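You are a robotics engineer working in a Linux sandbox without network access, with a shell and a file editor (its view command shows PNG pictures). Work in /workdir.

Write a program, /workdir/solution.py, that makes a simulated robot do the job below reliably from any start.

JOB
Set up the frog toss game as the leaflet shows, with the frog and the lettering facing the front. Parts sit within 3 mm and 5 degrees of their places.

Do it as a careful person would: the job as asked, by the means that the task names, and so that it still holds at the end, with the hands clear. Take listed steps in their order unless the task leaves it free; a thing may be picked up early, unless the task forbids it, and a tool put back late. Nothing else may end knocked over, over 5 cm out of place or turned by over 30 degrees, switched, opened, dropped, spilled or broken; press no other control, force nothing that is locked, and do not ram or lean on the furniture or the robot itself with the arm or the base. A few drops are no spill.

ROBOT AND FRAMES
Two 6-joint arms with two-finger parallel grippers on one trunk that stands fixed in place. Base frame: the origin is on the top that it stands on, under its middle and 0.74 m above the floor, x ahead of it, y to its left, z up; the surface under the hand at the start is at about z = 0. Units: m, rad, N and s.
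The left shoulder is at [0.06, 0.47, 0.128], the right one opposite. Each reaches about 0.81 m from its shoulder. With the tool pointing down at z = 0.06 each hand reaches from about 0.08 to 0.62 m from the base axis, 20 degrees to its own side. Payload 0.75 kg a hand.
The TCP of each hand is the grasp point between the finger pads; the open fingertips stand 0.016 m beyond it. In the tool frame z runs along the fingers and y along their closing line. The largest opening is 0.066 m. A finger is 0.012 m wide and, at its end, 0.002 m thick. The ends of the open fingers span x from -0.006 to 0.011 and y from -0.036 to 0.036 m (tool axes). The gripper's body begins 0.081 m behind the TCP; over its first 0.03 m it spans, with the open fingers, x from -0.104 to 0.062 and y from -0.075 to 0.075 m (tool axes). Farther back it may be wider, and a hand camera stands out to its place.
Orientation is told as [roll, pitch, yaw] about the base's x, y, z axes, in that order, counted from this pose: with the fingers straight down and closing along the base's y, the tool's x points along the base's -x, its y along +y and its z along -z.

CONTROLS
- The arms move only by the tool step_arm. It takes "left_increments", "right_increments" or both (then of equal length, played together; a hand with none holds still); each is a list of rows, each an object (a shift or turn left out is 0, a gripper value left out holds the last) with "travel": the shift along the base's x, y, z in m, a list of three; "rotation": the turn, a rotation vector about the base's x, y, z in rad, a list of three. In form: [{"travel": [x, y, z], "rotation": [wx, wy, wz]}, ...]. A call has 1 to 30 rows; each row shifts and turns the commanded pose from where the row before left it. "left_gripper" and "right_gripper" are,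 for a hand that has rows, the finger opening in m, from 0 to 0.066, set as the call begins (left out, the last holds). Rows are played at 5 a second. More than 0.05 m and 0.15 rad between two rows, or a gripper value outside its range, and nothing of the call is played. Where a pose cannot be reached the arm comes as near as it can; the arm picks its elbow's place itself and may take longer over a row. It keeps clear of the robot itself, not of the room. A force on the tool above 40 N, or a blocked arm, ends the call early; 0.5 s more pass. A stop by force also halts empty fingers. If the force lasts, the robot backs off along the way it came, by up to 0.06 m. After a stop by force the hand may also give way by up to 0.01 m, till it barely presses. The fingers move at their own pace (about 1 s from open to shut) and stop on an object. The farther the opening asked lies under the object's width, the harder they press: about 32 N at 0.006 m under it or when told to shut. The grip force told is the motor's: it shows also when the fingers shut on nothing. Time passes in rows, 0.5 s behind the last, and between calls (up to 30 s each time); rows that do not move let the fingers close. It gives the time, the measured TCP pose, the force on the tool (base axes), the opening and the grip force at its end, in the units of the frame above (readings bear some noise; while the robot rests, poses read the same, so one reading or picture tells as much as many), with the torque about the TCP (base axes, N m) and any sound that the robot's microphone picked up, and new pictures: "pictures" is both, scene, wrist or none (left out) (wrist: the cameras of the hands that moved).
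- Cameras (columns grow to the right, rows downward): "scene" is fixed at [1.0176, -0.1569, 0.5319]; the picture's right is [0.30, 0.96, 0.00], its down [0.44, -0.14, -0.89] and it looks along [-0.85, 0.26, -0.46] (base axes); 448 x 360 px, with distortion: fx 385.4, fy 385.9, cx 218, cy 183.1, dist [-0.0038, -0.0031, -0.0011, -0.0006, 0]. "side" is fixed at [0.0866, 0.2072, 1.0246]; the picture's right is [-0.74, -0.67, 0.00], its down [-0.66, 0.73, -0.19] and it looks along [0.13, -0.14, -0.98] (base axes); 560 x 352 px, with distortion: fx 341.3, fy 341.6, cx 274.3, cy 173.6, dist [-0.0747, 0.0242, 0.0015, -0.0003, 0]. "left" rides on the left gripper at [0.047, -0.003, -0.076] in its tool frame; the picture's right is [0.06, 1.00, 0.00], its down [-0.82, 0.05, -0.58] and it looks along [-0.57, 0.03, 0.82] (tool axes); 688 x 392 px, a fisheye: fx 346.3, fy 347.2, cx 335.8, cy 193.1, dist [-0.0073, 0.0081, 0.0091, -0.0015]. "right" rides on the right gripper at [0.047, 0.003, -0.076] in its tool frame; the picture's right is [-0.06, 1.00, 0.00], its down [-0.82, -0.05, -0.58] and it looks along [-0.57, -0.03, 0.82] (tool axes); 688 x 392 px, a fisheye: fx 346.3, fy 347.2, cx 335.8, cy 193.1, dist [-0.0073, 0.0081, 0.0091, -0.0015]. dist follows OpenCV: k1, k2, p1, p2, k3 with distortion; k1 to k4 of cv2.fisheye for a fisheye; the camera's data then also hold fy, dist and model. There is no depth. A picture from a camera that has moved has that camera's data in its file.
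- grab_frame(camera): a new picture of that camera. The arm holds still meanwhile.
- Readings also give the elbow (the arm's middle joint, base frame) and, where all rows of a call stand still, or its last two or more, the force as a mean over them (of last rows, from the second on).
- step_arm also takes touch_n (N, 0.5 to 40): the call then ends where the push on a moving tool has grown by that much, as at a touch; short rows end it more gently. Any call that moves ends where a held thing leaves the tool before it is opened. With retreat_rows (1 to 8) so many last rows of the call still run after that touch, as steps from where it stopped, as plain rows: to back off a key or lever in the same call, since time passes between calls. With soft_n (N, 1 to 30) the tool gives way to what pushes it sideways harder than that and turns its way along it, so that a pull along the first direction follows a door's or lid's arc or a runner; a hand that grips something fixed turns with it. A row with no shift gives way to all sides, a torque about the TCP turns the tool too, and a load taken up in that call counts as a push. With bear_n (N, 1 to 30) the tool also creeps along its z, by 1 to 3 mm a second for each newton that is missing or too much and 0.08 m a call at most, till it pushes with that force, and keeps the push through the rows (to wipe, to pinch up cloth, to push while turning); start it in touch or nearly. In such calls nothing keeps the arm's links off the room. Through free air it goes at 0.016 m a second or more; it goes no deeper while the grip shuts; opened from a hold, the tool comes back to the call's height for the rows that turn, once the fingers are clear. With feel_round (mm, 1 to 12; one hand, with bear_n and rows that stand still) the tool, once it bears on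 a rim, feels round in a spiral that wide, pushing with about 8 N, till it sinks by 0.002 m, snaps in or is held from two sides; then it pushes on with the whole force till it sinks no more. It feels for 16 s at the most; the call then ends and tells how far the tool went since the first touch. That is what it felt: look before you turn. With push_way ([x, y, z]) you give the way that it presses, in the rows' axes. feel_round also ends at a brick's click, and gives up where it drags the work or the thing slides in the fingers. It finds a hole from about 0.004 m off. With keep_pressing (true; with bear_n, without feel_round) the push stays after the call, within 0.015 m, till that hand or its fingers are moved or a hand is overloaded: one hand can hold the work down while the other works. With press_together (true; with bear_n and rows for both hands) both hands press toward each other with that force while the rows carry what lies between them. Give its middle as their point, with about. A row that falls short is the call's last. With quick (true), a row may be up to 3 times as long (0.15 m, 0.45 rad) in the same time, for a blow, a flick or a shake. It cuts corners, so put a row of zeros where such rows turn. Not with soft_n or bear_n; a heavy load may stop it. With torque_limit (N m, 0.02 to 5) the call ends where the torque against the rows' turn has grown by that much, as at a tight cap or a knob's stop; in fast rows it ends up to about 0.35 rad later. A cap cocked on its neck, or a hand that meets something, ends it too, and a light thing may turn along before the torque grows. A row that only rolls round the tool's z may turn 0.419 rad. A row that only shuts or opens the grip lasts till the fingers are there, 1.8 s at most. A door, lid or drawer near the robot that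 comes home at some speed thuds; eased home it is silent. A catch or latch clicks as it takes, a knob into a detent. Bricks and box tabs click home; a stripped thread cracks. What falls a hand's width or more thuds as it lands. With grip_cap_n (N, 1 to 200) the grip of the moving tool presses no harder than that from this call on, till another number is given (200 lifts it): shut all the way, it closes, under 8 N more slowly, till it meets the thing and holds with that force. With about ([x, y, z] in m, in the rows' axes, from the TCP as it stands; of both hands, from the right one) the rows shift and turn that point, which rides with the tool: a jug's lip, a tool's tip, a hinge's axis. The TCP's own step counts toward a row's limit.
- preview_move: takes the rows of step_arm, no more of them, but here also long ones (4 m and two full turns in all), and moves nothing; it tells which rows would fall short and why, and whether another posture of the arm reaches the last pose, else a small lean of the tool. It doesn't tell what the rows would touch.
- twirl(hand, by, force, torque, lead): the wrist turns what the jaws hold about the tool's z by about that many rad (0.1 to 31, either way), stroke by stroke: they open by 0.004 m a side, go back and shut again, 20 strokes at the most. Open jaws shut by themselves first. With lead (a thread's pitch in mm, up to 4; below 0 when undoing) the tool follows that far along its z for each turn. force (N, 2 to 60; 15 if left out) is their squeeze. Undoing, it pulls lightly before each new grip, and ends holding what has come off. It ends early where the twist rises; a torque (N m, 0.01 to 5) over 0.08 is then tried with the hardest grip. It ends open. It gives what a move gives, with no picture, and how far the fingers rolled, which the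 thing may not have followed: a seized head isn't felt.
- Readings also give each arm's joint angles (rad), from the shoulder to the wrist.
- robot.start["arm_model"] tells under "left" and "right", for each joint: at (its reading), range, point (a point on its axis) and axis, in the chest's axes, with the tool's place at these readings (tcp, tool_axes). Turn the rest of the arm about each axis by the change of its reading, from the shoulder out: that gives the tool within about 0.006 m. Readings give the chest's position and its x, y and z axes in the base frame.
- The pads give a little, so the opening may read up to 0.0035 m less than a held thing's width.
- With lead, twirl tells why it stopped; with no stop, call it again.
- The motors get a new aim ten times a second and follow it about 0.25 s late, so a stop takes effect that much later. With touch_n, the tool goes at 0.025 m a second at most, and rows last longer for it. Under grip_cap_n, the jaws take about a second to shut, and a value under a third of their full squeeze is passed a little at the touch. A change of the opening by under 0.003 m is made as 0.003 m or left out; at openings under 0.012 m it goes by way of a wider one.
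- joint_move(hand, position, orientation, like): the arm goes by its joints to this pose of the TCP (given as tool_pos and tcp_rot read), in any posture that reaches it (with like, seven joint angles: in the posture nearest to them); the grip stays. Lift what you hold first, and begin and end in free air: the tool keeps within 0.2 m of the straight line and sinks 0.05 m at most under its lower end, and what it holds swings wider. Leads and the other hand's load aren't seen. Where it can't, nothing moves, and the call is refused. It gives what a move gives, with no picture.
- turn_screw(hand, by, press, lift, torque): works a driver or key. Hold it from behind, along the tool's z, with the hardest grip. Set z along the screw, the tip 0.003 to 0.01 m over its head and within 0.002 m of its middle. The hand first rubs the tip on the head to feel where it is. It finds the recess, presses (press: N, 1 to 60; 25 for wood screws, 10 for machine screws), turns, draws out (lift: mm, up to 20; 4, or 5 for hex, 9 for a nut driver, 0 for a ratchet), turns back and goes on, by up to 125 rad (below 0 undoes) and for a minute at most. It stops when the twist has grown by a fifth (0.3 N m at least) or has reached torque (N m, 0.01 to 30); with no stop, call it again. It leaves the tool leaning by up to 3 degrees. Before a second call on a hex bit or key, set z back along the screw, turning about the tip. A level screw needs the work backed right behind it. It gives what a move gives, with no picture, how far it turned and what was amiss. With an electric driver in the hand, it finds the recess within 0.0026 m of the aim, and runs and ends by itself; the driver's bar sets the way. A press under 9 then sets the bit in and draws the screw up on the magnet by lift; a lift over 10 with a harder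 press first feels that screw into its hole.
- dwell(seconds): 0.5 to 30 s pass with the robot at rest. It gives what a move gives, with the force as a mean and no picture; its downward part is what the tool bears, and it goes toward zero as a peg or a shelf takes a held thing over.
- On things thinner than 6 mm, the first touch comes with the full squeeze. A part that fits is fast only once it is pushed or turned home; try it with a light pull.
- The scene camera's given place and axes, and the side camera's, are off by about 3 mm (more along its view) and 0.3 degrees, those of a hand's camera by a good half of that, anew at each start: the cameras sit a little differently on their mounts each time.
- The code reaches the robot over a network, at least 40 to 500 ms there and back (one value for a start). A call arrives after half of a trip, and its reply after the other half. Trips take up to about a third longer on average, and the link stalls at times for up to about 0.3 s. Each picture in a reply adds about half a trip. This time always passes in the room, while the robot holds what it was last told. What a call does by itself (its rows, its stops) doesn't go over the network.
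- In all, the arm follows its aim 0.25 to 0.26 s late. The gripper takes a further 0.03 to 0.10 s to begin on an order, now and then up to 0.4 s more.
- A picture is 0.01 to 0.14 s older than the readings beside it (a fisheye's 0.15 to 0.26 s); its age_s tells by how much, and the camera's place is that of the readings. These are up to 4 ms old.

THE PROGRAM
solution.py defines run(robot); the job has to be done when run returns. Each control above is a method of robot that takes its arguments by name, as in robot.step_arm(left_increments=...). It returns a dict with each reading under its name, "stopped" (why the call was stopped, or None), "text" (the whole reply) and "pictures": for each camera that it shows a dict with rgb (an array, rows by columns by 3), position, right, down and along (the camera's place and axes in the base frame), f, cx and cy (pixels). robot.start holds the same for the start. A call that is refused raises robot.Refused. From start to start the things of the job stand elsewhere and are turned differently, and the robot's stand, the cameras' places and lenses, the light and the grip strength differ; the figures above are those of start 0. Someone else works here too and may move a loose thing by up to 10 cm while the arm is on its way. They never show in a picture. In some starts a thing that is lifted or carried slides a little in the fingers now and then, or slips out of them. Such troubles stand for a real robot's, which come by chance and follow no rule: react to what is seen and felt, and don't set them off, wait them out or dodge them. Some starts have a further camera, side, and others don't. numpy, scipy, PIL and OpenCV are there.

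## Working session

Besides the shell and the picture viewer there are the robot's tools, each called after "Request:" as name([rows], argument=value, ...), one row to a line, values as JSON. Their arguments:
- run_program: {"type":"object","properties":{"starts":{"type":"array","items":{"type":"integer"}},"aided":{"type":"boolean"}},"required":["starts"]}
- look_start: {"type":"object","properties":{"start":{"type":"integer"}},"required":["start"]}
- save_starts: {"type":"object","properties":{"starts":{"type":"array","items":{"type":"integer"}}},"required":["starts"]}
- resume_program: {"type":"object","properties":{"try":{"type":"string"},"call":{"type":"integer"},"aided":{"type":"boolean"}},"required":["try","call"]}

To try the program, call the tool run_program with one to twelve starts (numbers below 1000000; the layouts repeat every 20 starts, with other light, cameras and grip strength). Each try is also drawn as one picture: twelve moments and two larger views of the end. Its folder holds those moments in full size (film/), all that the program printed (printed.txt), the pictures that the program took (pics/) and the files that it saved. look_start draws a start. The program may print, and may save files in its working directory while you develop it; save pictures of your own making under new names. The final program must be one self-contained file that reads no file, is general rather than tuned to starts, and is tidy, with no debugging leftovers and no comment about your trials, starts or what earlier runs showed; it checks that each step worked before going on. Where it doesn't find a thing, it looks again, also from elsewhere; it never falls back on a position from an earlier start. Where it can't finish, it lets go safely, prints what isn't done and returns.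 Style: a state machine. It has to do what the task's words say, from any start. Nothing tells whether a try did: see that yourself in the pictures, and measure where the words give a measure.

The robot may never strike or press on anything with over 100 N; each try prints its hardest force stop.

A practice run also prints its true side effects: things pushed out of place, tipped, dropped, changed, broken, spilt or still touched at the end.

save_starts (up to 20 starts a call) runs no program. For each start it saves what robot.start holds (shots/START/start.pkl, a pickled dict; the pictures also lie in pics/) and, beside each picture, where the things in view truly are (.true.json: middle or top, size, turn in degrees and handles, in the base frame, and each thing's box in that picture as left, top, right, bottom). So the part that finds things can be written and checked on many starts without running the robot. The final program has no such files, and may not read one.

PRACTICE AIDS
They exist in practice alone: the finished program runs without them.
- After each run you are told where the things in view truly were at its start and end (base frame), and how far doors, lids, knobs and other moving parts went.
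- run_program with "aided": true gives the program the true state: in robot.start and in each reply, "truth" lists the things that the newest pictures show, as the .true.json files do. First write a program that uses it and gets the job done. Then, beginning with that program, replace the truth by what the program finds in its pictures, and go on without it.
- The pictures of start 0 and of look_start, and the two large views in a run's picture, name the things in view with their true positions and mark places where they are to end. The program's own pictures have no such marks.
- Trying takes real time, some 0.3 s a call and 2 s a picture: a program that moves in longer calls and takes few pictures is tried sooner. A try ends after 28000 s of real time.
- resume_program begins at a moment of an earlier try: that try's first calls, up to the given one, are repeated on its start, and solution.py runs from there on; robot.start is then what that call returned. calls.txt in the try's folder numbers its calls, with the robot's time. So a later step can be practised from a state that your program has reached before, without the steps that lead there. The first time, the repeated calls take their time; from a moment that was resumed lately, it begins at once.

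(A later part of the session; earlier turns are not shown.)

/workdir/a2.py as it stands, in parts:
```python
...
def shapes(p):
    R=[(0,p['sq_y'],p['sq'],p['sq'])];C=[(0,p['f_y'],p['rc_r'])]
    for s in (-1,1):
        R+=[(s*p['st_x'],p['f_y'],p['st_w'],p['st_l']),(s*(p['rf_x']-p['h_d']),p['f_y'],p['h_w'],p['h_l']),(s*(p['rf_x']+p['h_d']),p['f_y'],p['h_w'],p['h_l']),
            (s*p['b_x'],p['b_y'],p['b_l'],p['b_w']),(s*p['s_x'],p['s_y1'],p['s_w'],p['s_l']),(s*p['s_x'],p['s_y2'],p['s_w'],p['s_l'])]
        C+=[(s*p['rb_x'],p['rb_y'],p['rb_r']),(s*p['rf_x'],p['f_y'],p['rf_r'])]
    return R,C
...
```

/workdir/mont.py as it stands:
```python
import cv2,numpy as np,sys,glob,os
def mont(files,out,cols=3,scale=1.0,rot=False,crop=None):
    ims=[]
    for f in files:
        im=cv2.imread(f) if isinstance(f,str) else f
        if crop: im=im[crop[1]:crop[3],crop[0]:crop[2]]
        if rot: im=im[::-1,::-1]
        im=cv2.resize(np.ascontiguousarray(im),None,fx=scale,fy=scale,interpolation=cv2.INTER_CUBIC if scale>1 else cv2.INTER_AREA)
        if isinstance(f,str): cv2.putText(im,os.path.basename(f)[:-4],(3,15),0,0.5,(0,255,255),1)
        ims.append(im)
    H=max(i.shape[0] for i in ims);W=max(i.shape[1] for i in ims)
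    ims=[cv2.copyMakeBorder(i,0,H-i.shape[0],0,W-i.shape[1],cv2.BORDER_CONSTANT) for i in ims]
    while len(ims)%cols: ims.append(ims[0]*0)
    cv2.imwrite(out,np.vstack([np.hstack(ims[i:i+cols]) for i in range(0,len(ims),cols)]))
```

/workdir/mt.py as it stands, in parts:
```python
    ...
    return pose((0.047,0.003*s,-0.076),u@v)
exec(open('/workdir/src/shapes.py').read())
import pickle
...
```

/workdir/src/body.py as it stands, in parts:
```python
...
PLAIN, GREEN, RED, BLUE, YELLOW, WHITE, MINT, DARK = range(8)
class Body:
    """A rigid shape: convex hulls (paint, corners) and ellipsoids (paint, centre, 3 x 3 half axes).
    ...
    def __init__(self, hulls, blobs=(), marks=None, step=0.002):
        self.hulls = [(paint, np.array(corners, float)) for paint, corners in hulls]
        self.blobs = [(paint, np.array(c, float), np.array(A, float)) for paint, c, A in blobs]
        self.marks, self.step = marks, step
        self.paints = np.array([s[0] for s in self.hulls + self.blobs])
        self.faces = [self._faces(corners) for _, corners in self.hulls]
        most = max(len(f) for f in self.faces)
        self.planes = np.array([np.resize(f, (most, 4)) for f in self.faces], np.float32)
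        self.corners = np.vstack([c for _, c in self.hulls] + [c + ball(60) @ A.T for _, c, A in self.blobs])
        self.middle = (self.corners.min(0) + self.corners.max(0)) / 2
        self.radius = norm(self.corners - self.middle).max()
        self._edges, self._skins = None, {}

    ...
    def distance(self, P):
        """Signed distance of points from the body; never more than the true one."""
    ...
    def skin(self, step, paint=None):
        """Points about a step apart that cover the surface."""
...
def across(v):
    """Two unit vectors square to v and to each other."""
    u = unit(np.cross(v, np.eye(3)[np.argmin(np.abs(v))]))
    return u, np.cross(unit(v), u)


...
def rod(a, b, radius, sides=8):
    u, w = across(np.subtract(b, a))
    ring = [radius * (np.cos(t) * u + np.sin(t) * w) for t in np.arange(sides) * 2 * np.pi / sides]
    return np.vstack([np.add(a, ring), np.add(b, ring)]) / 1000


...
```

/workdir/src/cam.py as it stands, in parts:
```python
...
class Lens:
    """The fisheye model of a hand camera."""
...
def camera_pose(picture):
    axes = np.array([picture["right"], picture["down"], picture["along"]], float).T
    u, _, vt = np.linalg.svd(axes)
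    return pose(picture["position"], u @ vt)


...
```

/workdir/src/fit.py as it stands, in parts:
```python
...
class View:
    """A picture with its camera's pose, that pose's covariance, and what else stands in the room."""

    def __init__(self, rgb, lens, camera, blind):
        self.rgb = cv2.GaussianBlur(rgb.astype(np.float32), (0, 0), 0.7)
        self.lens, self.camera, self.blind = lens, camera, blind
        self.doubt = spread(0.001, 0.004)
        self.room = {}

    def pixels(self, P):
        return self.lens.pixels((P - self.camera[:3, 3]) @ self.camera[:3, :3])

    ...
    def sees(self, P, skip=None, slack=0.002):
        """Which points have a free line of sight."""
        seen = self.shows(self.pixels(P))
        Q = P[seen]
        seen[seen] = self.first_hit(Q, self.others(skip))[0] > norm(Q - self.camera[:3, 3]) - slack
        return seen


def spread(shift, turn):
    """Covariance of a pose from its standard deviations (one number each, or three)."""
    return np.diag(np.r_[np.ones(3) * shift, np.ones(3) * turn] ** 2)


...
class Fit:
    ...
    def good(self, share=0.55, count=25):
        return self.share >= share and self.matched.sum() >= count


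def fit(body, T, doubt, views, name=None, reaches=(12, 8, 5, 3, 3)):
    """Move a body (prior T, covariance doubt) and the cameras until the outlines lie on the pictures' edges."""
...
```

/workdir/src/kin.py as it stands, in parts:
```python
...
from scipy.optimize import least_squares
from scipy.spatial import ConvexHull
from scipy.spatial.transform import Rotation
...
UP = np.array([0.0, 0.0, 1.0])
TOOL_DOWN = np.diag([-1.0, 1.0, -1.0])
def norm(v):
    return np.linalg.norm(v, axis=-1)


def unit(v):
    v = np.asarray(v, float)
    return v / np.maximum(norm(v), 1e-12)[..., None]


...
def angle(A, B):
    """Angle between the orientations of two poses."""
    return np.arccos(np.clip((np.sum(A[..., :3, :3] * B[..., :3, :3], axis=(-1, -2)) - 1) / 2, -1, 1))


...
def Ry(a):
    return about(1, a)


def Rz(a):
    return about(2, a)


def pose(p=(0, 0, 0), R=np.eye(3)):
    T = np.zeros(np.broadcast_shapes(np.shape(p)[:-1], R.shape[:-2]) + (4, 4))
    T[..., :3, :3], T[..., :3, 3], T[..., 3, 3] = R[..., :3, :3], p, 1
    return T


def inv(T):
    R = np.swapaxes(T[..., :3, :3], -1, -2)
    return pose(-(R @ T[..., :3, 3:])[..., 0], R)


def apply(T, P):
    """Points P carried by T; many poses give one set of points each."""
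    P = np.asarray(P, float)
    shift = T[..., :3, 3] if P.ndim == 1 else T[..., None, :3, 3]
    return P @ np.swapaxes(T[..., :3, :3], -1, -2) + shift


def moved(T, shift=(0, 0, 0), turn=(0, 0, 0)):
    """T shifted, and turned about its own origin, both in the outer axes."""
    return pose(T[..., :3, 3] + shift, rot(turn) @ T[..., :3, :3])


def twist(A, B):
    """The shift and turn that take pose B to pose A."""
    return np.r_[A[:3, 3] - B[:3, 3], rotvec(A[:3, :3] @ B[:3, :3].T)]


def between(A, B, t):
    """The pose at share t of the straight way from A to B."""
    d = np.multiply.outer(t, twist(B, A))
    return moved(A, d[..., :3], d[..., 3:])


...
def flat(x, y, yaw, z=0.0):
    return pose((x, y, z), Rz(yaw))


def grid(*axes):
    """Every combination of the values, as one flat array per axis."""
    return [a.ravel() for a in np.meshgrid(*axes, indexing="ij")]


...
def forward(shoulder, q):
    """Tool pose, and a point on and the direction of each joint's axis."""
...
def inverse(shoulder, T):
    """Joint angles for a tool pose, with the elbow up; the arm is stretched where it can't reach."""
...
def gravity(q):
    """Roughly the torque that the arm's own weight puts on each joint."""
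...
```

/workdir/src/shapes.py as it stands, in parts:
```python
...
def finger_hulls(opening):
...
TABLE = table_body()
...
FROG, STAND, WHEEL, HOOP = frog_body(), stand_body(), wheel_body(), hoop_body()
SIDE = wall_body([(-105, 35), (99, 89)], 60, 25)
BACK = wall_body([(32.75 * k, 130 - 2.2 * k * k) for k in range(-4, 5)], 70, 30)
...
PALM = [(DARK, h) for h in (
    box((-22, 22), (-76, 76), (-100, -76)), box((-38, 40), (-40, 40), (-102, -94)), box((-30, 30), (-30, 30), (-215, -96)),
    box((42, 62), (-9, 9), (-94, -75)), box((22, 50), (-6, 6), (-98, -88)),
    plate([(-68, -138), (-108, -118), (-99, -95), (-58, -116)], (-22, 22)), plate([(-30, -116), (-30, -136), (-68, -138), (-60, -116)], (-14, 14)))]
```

```bash
cd /workdir && python - <<'EOF'
s=open('src/body.py').read()
s=s.replace("""        self.middle = (self.corners.min(0) + self.corners.max(0)) / 2
""","""        self.low, self.high = self.corners.min(0), self.corners.max(0)
        self.middle = (self.low + self.high) / 2
""")
open('src/body.py','w').write(s)
s=open('src/shapes.py').read()
s+='''UPPER_ARM = Body([(DARK, rod((0, 0, 0), (0, 0, 306), 50))])
FORE_ARM = Body([(DARK, rod((0, 0, -20), (0, 0, 335), 42))])
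ARM_BASE = Body([(DARK, rod((0, 0, -128), (0, 0, 20), 70)), (DARK, rod((0, 0, -128), (0, 0, -110), 110))])
POLE = Body([(PLAIN, np.vstack([rod((0, 0, 0), (0, 0, 60), 50), rod((-60, 0, 700), (-60, 0, 701), 60)]))])


@lru_cache(None)
def hand_body(millimetres):
    """Fingers and palm at an opening."""
    return Body(finger_hulls(millimetres / 1000) + PALM)


@lru_cache(None)
def finger_points():
    """Points that cover the shut finger on the +y side, closer together toward its tip."""
    finger = Body(finger_hulls(0)[3:])
    fine, coarse = finger.skin(0.005), finger.skin(0.012)
    return np.vstack([fine[fine[:, 2] > -0.02], coarse[coarse[:, 2] <= -0.02]])


@lru_cache(None)
def palm_points():
    return Body(PALM).skin(0.02)


def hand_points(opening):
    finger = finger_points() + [0, opening / 2, 0]
    return np.vstack([finger, finger * [1, -1, 1], palm_points()])
'''
open('src/shapes.py','w').write(s)
s=open('src/fit.py').read()
s=s.replace('''    """A picture with its camera's pose, that pose's covariance, and what else stands in the room."""''','''    """A picture with its camera's pose, that pose's covariance, and the solids that may hide things in it."""''')
open('src/fit.py','w').write(s)
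EOF
cat > src/arm.py <<'EOF'


# ---------------------------------------------------------------- the arms

WIDE = 0.066


class Trouble(Exception):
    """A step did not work; the state machine decides how to go on."""


class Arm:
    """One arm: its readings, its calibration, and what it was last told."""

    LOW = np.array([-2.6, -1.6, 0.47, -2.2, 0.3, -2.9])
    HIGH = np.array([2.6, 1.1, 2.9, 2.2, 2.08, 2.9])
    LEVER = np.array([0.5, 0.5, 0.4, 0.2, 0.25, 0.12])
    # A joint comes to rest off its aim: by sag per N m of weight, and by friction against its motion.
    SAG = np.array([0, 3.2, 2.3, 12, 8, 0]) / 1000
    FRICTION = np.array([5.5, 2.2, 4.5, 3, 2.7, 5]) / 1000
    FRICTION_UNDER_LOAD = np.array([0, 1.8, 1.2, 0, 0, 0]) / 1000

    def __init__(self, side, start):
        self.side = side
        self.signs = np.array([-1, 1, 1, -1, 1, -1]) if side == "left" else np.ones(6)
        self.shoulder = np.add(start["chest position"], start["arm_model"][side]["point"][1])
        self.offset, self.trim, self.way = np.zeros(6), np.zeros(6), np.zeros(6)
        self.load, self.grasp = None, None
        self.read(start)
        self.lose_aim()
        picture = start["pictures"][side]
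        self.lens = Lens(picture)
        self.mount = inv(self.told(start)) @ camera_pose(picture)
        self._blinds = {}

    def told(self, reply):
        turn = Rotation.from_euler("xyz", reply[self.side + "_tcp_rot"]).as_matrix()
        return pose(reply[self.side + "_tool_pos"], turn @ TOOL_DOWN)

    def read(self, reply):
        joints = np.delete(reply[self.side + "_joint angles"], 2) * self.signs
        solved = inverse(self.shoulder, self.told(reply))
        self.reading = (joints + solved) / 2 if np.abs(joints - solved).max() < 0.01 else joints
        self.opening = reply[self.side + "_opening"]
        self.force = np.array(reply[self.side + "_wrist_force"])

    def lose_aim(self):
        """After a stop the controller takes the measured pose as its aim."""
        self.aim, self.goal, self.aim_known = self.reading.copy(), self.q, False

    @property
    def q(self):
        return self.reading + self.offset

    @property
    def tool(self):
        return self.at(self.q)

    def at(self, q):
        return forward(self.shoulder, q)[0]

    def solve(self, T):
        return inverse(self.shoulder, T)

    def slack(self, q):
        """How far joint angles are from a limit or a singular posture, in rad; below 0 they won't do."""
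        wrist = forward(np.zeros(3), q)[1][..., 3, :2]
        return np.minimum(np.minimum(q - self.LOW, self.HIGH - q).min(-1), 5 * (norm(wrist) - 0.11))

    def aim_for(self, q, way):
        """What to command so that the joints, each moving the given way, come to rest at q."""
        weight = gravity(q)
        friction = self.FRICTION + self.FRICTION_UNDER_LOAD * np.abs(weight)
        return q - self.offset + self.trim - self.SAG * weight + friction * way

    def rows(self, path):
        """Rows of step_arm that take the joints through a path."""
        rows, here = [], self.q
        for q in path:
            step = q - here
            self.way = np.where(np.abs(step) > 2e-5, np.clip(step / 0.0015, -1, 1), self.way)
            aim = self.aim_for(q, self.way)
            change = twist(self.at(aim), self.at(self.aim))
            n = int(max(norm(change[:3]) / 0.046, norm(change[3:]) / 0.14)) + 1
            rows += [{"travel": (change[:3] / n).tolist(), "rotation": (change[3:] / n).tolist()}] * n
            self.aim, self.goal, here = aim, q, q
        return rows

    def link_points(self, q):
        """Points along the middle of the forearm and the outer half of the upper arm."""
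        points = forward(self.shoulder, q)[1]
        shoulder, elbow, wrist = (points[..., k, None, :] for k in (1, 2, 3))
        t = np.linspace(0, 1, 8)[:, None]
        return np.concatenate([elbow + (shoulder - elbow) * t / 2, elbow + (wrist - elbow) * t * 1.08], -2)

    def solids(self, q=None, opening=None):
        """The arm as bodies with their poses."""
        T, points, _ = forward(self.shoulder, self.q if q is None else q)
        solids = {self.side + " hand": (hand_body(round(1000 * (self.opening if opening is None else opening))), T)}
        for name, body, a, b in (("upper arm", UPPER_ARM, points[1], points[2]), ("forearm", FORE_ARM, points[2], points[3])):
            solids[f"{self.side} {name}"] = body, pose(a, np.stack([*across(b - a), unit(b - a)], 1))
        return solids

    def blind(self, opening=None):
        """The pixels of this hand's camera that its own fingers cover, or the picture's rim if opening is below 0."""
        key = round(1000 * (self.opening if opening is None else opening))
        if key not in self._blinds:
            mask = np.ones((self.lens.height, self.lens.width), np.uint8)
            mask[1:-1, 1:-1] = 0
            for _, corners in finger_hulls(key / 1000) if key >= 0 else ():
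                edges = np.vstack([np.linspace(a, b, 6) for a, b in combinations(corners, 2)])
                uv = self.lens.pixels(apply(inv(self.mount), edges))
                cv2.fillConvexPoly(mask, cv2.convexHull(uv.round().astype(np.int32)), 1)
            self._blinds[key] = cv2.dilate(mask, np.ones((7, 7), np.uint8)) > 0
        return self._blinds[key]

    def find_mount(self, pictures):
        """Learn how the camera sits on the hand from where the open fingers show in its pictures."""
        lifted, found = pose(UP), []
        fingers = Body(finger_hulls(self.opening))
        for rgb in pictures:
            view = View(rgb, self.lens, lifted @ self.mount, self.blind(-1))
            view.doubt = spread(0.0017, 0.003)
            result = fit(fingers, lifted, spread(1e-5, 1e-5), [view], reaches=(16, 10, 6, 4, 4))
            if result.good():
                found.append(twist(result.cameras[0], view.camera))
        if found:
            change = np.median(found, axis=0)
            self.mount, self._blinds = moved(self.mount, change[:3], change[3:]), {}


def timed(arm, corners, pace):
    """A path through joint-space corners cut into rows, easing in and out; pace is a row's length in m."""
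    corners = np.array(corners)
    Q = np.vstack([np.linspace(a, b, 12, endpoint=False) for a, b in zip(corners, corners[1:])] + [corners[-1]])
    T = arm.at(Q)
    steps = np.maximum(norm(np.diff(T[:, :3, 3], axis=0)), 0.3 * angle(T[1:], T[:-1]))
    steps = np.maximum(steps, 0.2 * np.abs(np.diff(Q, axis=0)).max(1))
    length = np.r_[0, np.cumsum(steps + 1e-9)]
    n = int(length[-1] / pace) + 3
    speed = np.minimum(np.minimum(np.arange(n) + 1, n - np.arange(n)), 3)
    marks = np.cumsum(speed) / speed.sum() * length[-1]
    return np.stack([np.interp(marks, length, Q[:, k]) for k in range(6)], 1)
EOF
cat > src/room.py <<'EOF'


# ---------------------------------------------------------------- the room, and ways through it

class Thing:
    """Something on the desk. A part also has a place on the table, and turns that leave it looking the same."""

    def __init__(self, name, body, place=None, twins=()):
        self.name, self.body, self.place = name, body, place
        self.twins = [np.eye(4)] + [pose(R=R) for R in twins]
        self.paint = body.paints[0]
        self.T = None
        self.doubt = spread(0.003, 0.03)

    @property
    def points(self):
        return self.body.skin(0.007 if self.body.radius < 0.08 else 0.016)

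    @property
    def centre(self):
        return apply(self.T, self.body.middle)


def gaps(P, solids, desk=True, reach=0.06):
    """For each set of points in P (sets, points, 3): how near it comes to the solids, at most reach."""
    gap = np.minimum(P[..., 2].min(1), reach) if desk else np.full(len(P), reach)
    middle = (P.min(1) + P.max(1)) / 2
    radius = norm(P.max(1) - middle)
    for body, T in solids:
        back = inv(T)
        centre = apply(back, middle)
        sets = np.flatnonzero(norm(centre - centre.clip(body.low, body.high)) < radius + reach)
        local = P[sets] @ back[:3, :3].T + back[:3, 3]
        near = np.all((local > body.low - reach) & (local < body.high + reach), -1)
        if near.any():
            d = np.full(near.shape, reach)
            d[near] = body.distance(local[near])
            gap[sets] = np.minimum(gap[sets], d.min(1))
    return gap


class Room:
    """What is known to stand where, and which postures and ways of the arms are free."""

    def __init__(self, arms, things):
        self.arms = arms
        self.things = {thing.name: thing for thing in things}
        self.fixed = {"pole": (POLE, pose()), **{arm.side + " base": (ARM_BASE, pose(arm.shoulder)) for arm in arms}}
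        self.random = np.random.default_rng(0)

    def other(self, arm):
        return self.arms[arm is self.arms[0]]

    def solids(self, skip=()):
        known = {t.name: (t.body, t.T) for t in self.things.values() if t.T is not None and t not in skip}
        return {**self.fixed, **known}

    def obstacles(self, arm, skip=(), alone=False):
        """What an arm must keep off; alone leaves out the other arm and its load, which can make way."""
        other = self.other(arm)
        solids = self.solids((*skip, arm.load, other.load if alone else None))
        return list(solids.values()) + ([] if alone else list(other.solids().values()))

    def gap(self, arm, Q, opening=None, skip=(), alone=False, loaded=True):
        """How near the arm, with what it holds, comes to anything at each of the postures Q."""
        Q = np.atleast_2d(Q)
        points = hand_points(arm.opening if opening is None else opening)
        if loaded and arm.load:
            points = np.vstack([points, apply(inv(arm.grasp), arm.load.points)])
        obstacles = self.obstacles(arm, skip, alone)
        hand = gaps(apply(arm.at(Q), points), obstacles)
        links = gaps(arm.link_points(Q), [s for s in obstacles if s is not self.fixed[arm.side + " base"]], reach=0.1)
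        return np.minimum(hand, links - 0.04)

    def route(self, arm, goal, margin=0.025):
        """Joint-space corners of a free way to a posture, or None."""
        ends = np.array([arm.goal, goal])
        tools = arm.at(ends)
        end_gaps = self.gap(arm, ends)
        if end_gaps[1] < 0.002:
            return None

        def free(Q):
            away = norm(arm.at(Q)[:, None, :3, 3] - tools[:, :3, 3])
            needed = np.minimum(margin, (end_gaps - 0.002 + 0.2 * away).min(1))
            return (self.gap(arm, Q) >= needed) & (arm.slack(Q) > min(0, arm.slack(ends).min()) - 0.02)

        def clear(a, b):
            n = int(np.abs((b - a) * arm.LEVER).sum() / 0.02) + 3
            Q = np.linspace(a, b, n)[1:-1]
            return free(Q[::3]).all() and free(np.delete(Q, np.s_[::3], 0) if n > 3 else Q).all()

        if clear(*ends):
            return list(ends)
        stops = [moved(T, lift * way) for T in tools for way in (UP, -T[:3, 2]) for lift in (0.04, 0.08, 0.14)]
        mixes = ends[0] + (ends[1] - ends[0]) * self.random.uniform(0, 1, (70, 6))
        raised = moved(arm.at(mixes), self.random.uniform((-0.08, -0.08, 0), (0.05, 0.08, 0.2), (70, 3)))
        nodes = arm.solve(np.concatenate([stops, raised]))
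        nodes = nodes[arm.slack(nodes) > 0]
        nodes = np.vstack([ends, nodes[free(nodes)]]) if len(nodes) else ends
        cost = norm((nodes[:, None] - nodes) * arm.LEVER) + 0.02
        cost[0, 1] = cost[1, 0] = np.inf
        checked = set()
        for _ in range(120):
            lengths, before = dijkstra(cost, indices=1, return_predecessors=True)
            if not np.isfinite(lengths[0]):
                break
            way = [0]
            while way[-1] != 1:
                way.append(before[way[-1]])
            for i, j in zip(way, way[1:]):
                if (i, j) not in checked and not clear(nodes[i], nodes[j]):
                    cost[i, j] = cost[j, i] = np.inf
                    break
                checked |= {(i, j), (j, i)}
            else:
                return list(nodes[way])
        return None

    def viewpoints(self, arm, points, distances, liking, skip=(), alone=False, count=6, dip=0.35):
        """Postures from which the open hand's camera sees the points, the best first.

        liking rates the directions from the points to the camera. The points are aimed at dip rad off the fingers' line.
        """
        centre = points.mean(0)
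        far, turn, rise, spin = grid(distances, np.arange(16) * np.pi / 8, np.radians([20, 32, 45, 58, 72, 86]),
                                     np.arange(12) * np.pi / 6)
        R = Rz(turn) @ Ry(rise - np.pi / 2) @ Rz(spin) @ TOOL_DOWN
        toward = -R[:, :, 2]
        R = R @ Ry(dip)
        T = pose(centre + toward * far[:, None] - R @ arm.mount[:3, 3], R)
        Q = arm.solve(T)
        score = (liking(toward) - 0.25 * norm((Q - arm.goal) * arm.LEVER) - 1.5 * (far - min(distances))
                 - 0.5 * np.maximum(0.15 - arm.slack(Q), 0))
        order = np.argsort(-score)
        order = order[(arm.slack(Q[order]) > 0.02) & (T[order, 2, 3] > 0.06)]
        view = View(None, arm.lens, None, arm.blind(WIDE))
        view.room = dict(enumerate(self.obstacles(arm, skip, alone)))
        rated = []
        for batch in np.array_split(order, len(order) // 60 + 1):
            if len(batch) == 0 or len(rated) >= count and sorted(rated)[-count][0] > score[batch[0]]:
                break
            for k in batch[self.gap(arm, Q[batch], WIDE, alone=alone) > 0.022]:
                view.camera = T[k] @ arm.mount
                seen = view.sees(points).mean()
                if seen > 0.3:
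                    rated.append((score[k] + 2.5 * (seen - 1), k))
        return [Q[k] for _, k in sorted(rated, reverse=True)[:count]]
EOF
cat > src/rig.py <<'EOF'


# ---------------------------------------------------------------- moving and looking

class Rig:
    """Drives the arms and takes pictures, and keeps the room up to date."""

    def __init__(self, robot, things):
        self.robot = robot
        self.arms = [Arm(side, robot.start) for side in ("left", "right")]
        self.room = Room(self.arms, things)

    def read(self, reply):
        for arm in self.arms:
            arm.read(reply)
            if arm.load:
                arm.load.T = arm.tool @ inv(arm.grasp)

    def view(self, arm, rgb):
        """A picture of a hand's camera, taken as the arms now stand."""
        view = View(rgb, arm.lens, arm.tool @ arm.mount, arm.blind())
        view.arm, view.readings = arm, [a.reading for a in self.arms]
        view.robot = self.room.other(arm).solids()
        view.room = {**self.room.solids(), **view.robot}
        return view

    def take_aim(self, arm):
        """Make the controller's aim known again; the hand has to be in free air."""
        aim = arm.aim_for(arm.q, 0)
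        T = arm.at(aim)
        try:
            self.read(self.robot.joint_move(
                hand=arm.side, position=T[:3, 3].tolist(), like=np.insert(aim * arm.signs, 2, 0).tolist(),
                orientation=Rotation.from_matrix(T[:3, :3] @ TOOL_DOWN).as_euler("xyz").tolist()))
            arm.aim = aim
        except self.robot.Refused:
            pass
        arm.aim_known = True

    def drive(self, paths, grips=None, rest=0, look=False, **options):
        """Play joint paths {arm: postures}, set openings {arm: m}; with look, return each moved hand's view."""
        rows = {arm: arm.rows(path) for arm, path in paths.items()}
        n = max(1, max(map(len, rows.values())) + rest + 2 * look)
        rows = {arm: r + [{}] * (n - len(r)) for arm, r in rows.items()}
        calls = np.array_split(np.arange(n), (n + 29) // 30)
        for call in calls:
            order = {arm.side + "_increments": [r[k] for k in call] for arm, r in rows.items()}
            order.update({arm.side + "_gripper": float(opening) for arm, opening in (grips or {}).items()})
            if look and call is calls[-1]:
                order["pictures"] = "wrist"
            reply = self.robot.step_arm(**order, **options)
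            self.read(reply)
            if reply["stopped"] or "out of reach" in reply["text"]:
                for arm in paths:
                    arm.lose_aim()
                raise Trouble(reply["stopped"] or "a pose was out of reach")
        return [self.view(arm, reply["pictures"][arm.side]["rgb"]) for arm in paths] if look else None

    def look(self, arm):
        return self.view(arm, self.robot.grab_frame(camera=arm.side)["pictures"][arm.side]["rgb"])

    def rest_posture(self, arm):
        side = np.sign(arm.shoulder[1])
        return arm.solve(pose((0.25, 0.4 * side, 0.3), Rz(-0.3 * side) @ TOOL_DOWN))

    def path(self, arm, goal):
        """Rows' postures of a free way to a goal; an empty other hand makes way if it has to."""
        corners = self.room.route(arm, goal)
        other = self.room.other(arm)
        if corners is None and not other.load and norm(other.goal - self.rest_posture(other)) > 0.01:
            way_out = self.room.route(other, self.rest_posture(other))
            if way_out is not None:
                self.drive({other: timed(other, way_out, 0.04)})
                corners = self.room.route(arm, goal)
        if corners is None:
            corners = self.room.route(arm, goal, margin=0.012)
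        if corners is None:
            raise Trouble(f"no free way for the {arm.side} hand")
        return timed(arm, corners, 0.03 if arm.load else 0.04)

    def go(self, arm, goal, opening=None, look=False):
        """Travel through free air; the fingers go to an opening on the way."""
        if not arm.aim_known and self.room.gap(arm, arm.q)[0] > 0.02:
            self.take_aim(arm)
        was = arm.opening
        arm.opening = max(was, opening or 0)
        try:
            path = self.path(arm, goal)
        finally:
            arm.opening = was
        arm.trim *= 0.5
        views = self.drive({arm: path}, None if opening is None else {arm: opening}, look=look)
        return views[0] if look else None

    def park(self, arm):
        if norm(arm.goal - self.rest_posture(arm)) > 0.01:
            self.go(arm, self.rest_posture(arm))

    def line(self, arm, T, pace=0.008, **options):
        """Move the tool straight to a pose."""
        start = arm.at(arm.goal)
        change = twist(T, start)
        n = int(max(norm(change[:3]), 0.2 * norm(change[3:])) / pace) + 1
        path = arm.solve(between(start, T, np.arange(1, n + 1) / n))
        if arm.slack(path).min() < -0.09 or np.abs(np.diff([arm.goal, *path], axis=0)).max() > 0.4:
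            raise Trouble(f"the {arm.side} hand can't move straight there")
        return self.drive({arm: path}, **options)

    def settle(self, arm, T, tolerance, point=(0, 0, 0), tries=6):
        """Nudge the joints until a point of the tool is within a tolerance of where pose T puts it."""
        q = arm.solve(T)
        for attempt in range(tries + 1):
            miss = max(norm(apply(T, point) - apply(arm.tool, point)), 0.08 * angle(T, arm.tool))
            if miss < tolerance or attempt == tries:
                return miss
            arm.trim += 0.6 * np.clip(arm.goal - arm.q, -0.02, 0.02) * np.abs(arm.way)
            self.drive({arm: [q]})
EOF
python - <<'EOF'
s=open('/workdir/src/kin.py').read()
s=s.replace("from scipy.spatial import ConvexHull","from scipy.sparse.csgraph import dijkstra\nfrom scipy.spatial import ConvexHull")
open('/workdir/src/kin.py','w').write(s)
s=open('/workdir/src/fit.py').read()
s=s.replace("self.rgb = cv2.GaussianBlur(rgb.astype(np.float32), (0, 0), 0.7)","self.rgb = None if rgb is None else cv2.GaussianBlur(rgb.astype(np.float32), (0, 0), 0.7)")
open('/workdir/src/fit.py','w').write(s)
s=open('/workdir/mt.py').read()
s=s.replace("exec(open('/workdir/src/shapes.py').read())","exec(''.join(open('/workdir/src/'+f+'.py').read() for f in ('shapes','arm','room','rig')))")
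open('/workdir/mt.py','w').write(s)
EOF
python - <<'EOF'
import os;os.chdir('/workdir')
import sys;sys.path.insert(0,'.')
import time;t=time.time()
from mt import *
print(time.time()-t,len(finger_points()),len(palm_points()),[len(Thing('',b).points) for b in (FROG,STAND,WHEEL,HOOP,SIDE,BACK)],time.time()-t)
d=pickle.load(open('shots/0/start.pkl','rb'))
class R: start=d
T=Thing('table',TABLE);T.T=flat(.277,.105,-1.3,.062)
rig=Rig(R,[T]);a=rig.arms[1]
t=time.time();Q=rig.room.viewpoints(a,apply(T.T,TABLE.marks[0][::8]),(0.22,0.28),lambda d:d[:,2],alone=True,dip=.25);print(time.time()-t,np.array(Q))
t=time.time();print(rig.room.route(a,Q[0]),time.time()-t)
rig.arms[0].reading=rig.rest_posture(rig.arms[0])
t=time.time();c=rig.room.route(a,Q[0]);print(c,time.time()-t,len(timed(a,c,.04)))
EOF
```

```text
0.6300537586212158 220 231 [440, 362, 204, 233, 128, 215] 0.7458746433258057
0.16321802139282227 [[ 1.37  0.65  0.78 -0.31  1.46 -1.34]
 [ 1.42  0.46  1.16 -0.42  1.15 -2.55]
 [ 1.46  0.43  1.02 -0.4   1.32 -2.59]
 [ 1.3   0.69  0.68 -0.15  1.5  -2.77]
 [ 1.44  0.69  0.75 -0.44  1.49 -1.42]
 [ 1.38  0.62  0.64 -0.31  1.63 -1.39]]
[array([0.9 , 0.25, 1.21, 0.  , 1.7 , 0.89]), array([ 1.22,  0.29,  0.96, -0.19,  1.63, -0.93]), array([ 1.38,  0.43,  1.13, -0.21,  1.69, -0.92]), array([ 1.37,  0.65,  0.78, -0.31,  1.46, -1.34])] 0.2732260227203369
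[array([0.9 , 0.25, 1.21, 0.  , 1.7 , 0.89]), array([ 1.37,  0.65,  0.78, -0.31,  1.46, -1.34])] 0.010481119155883789 23
```

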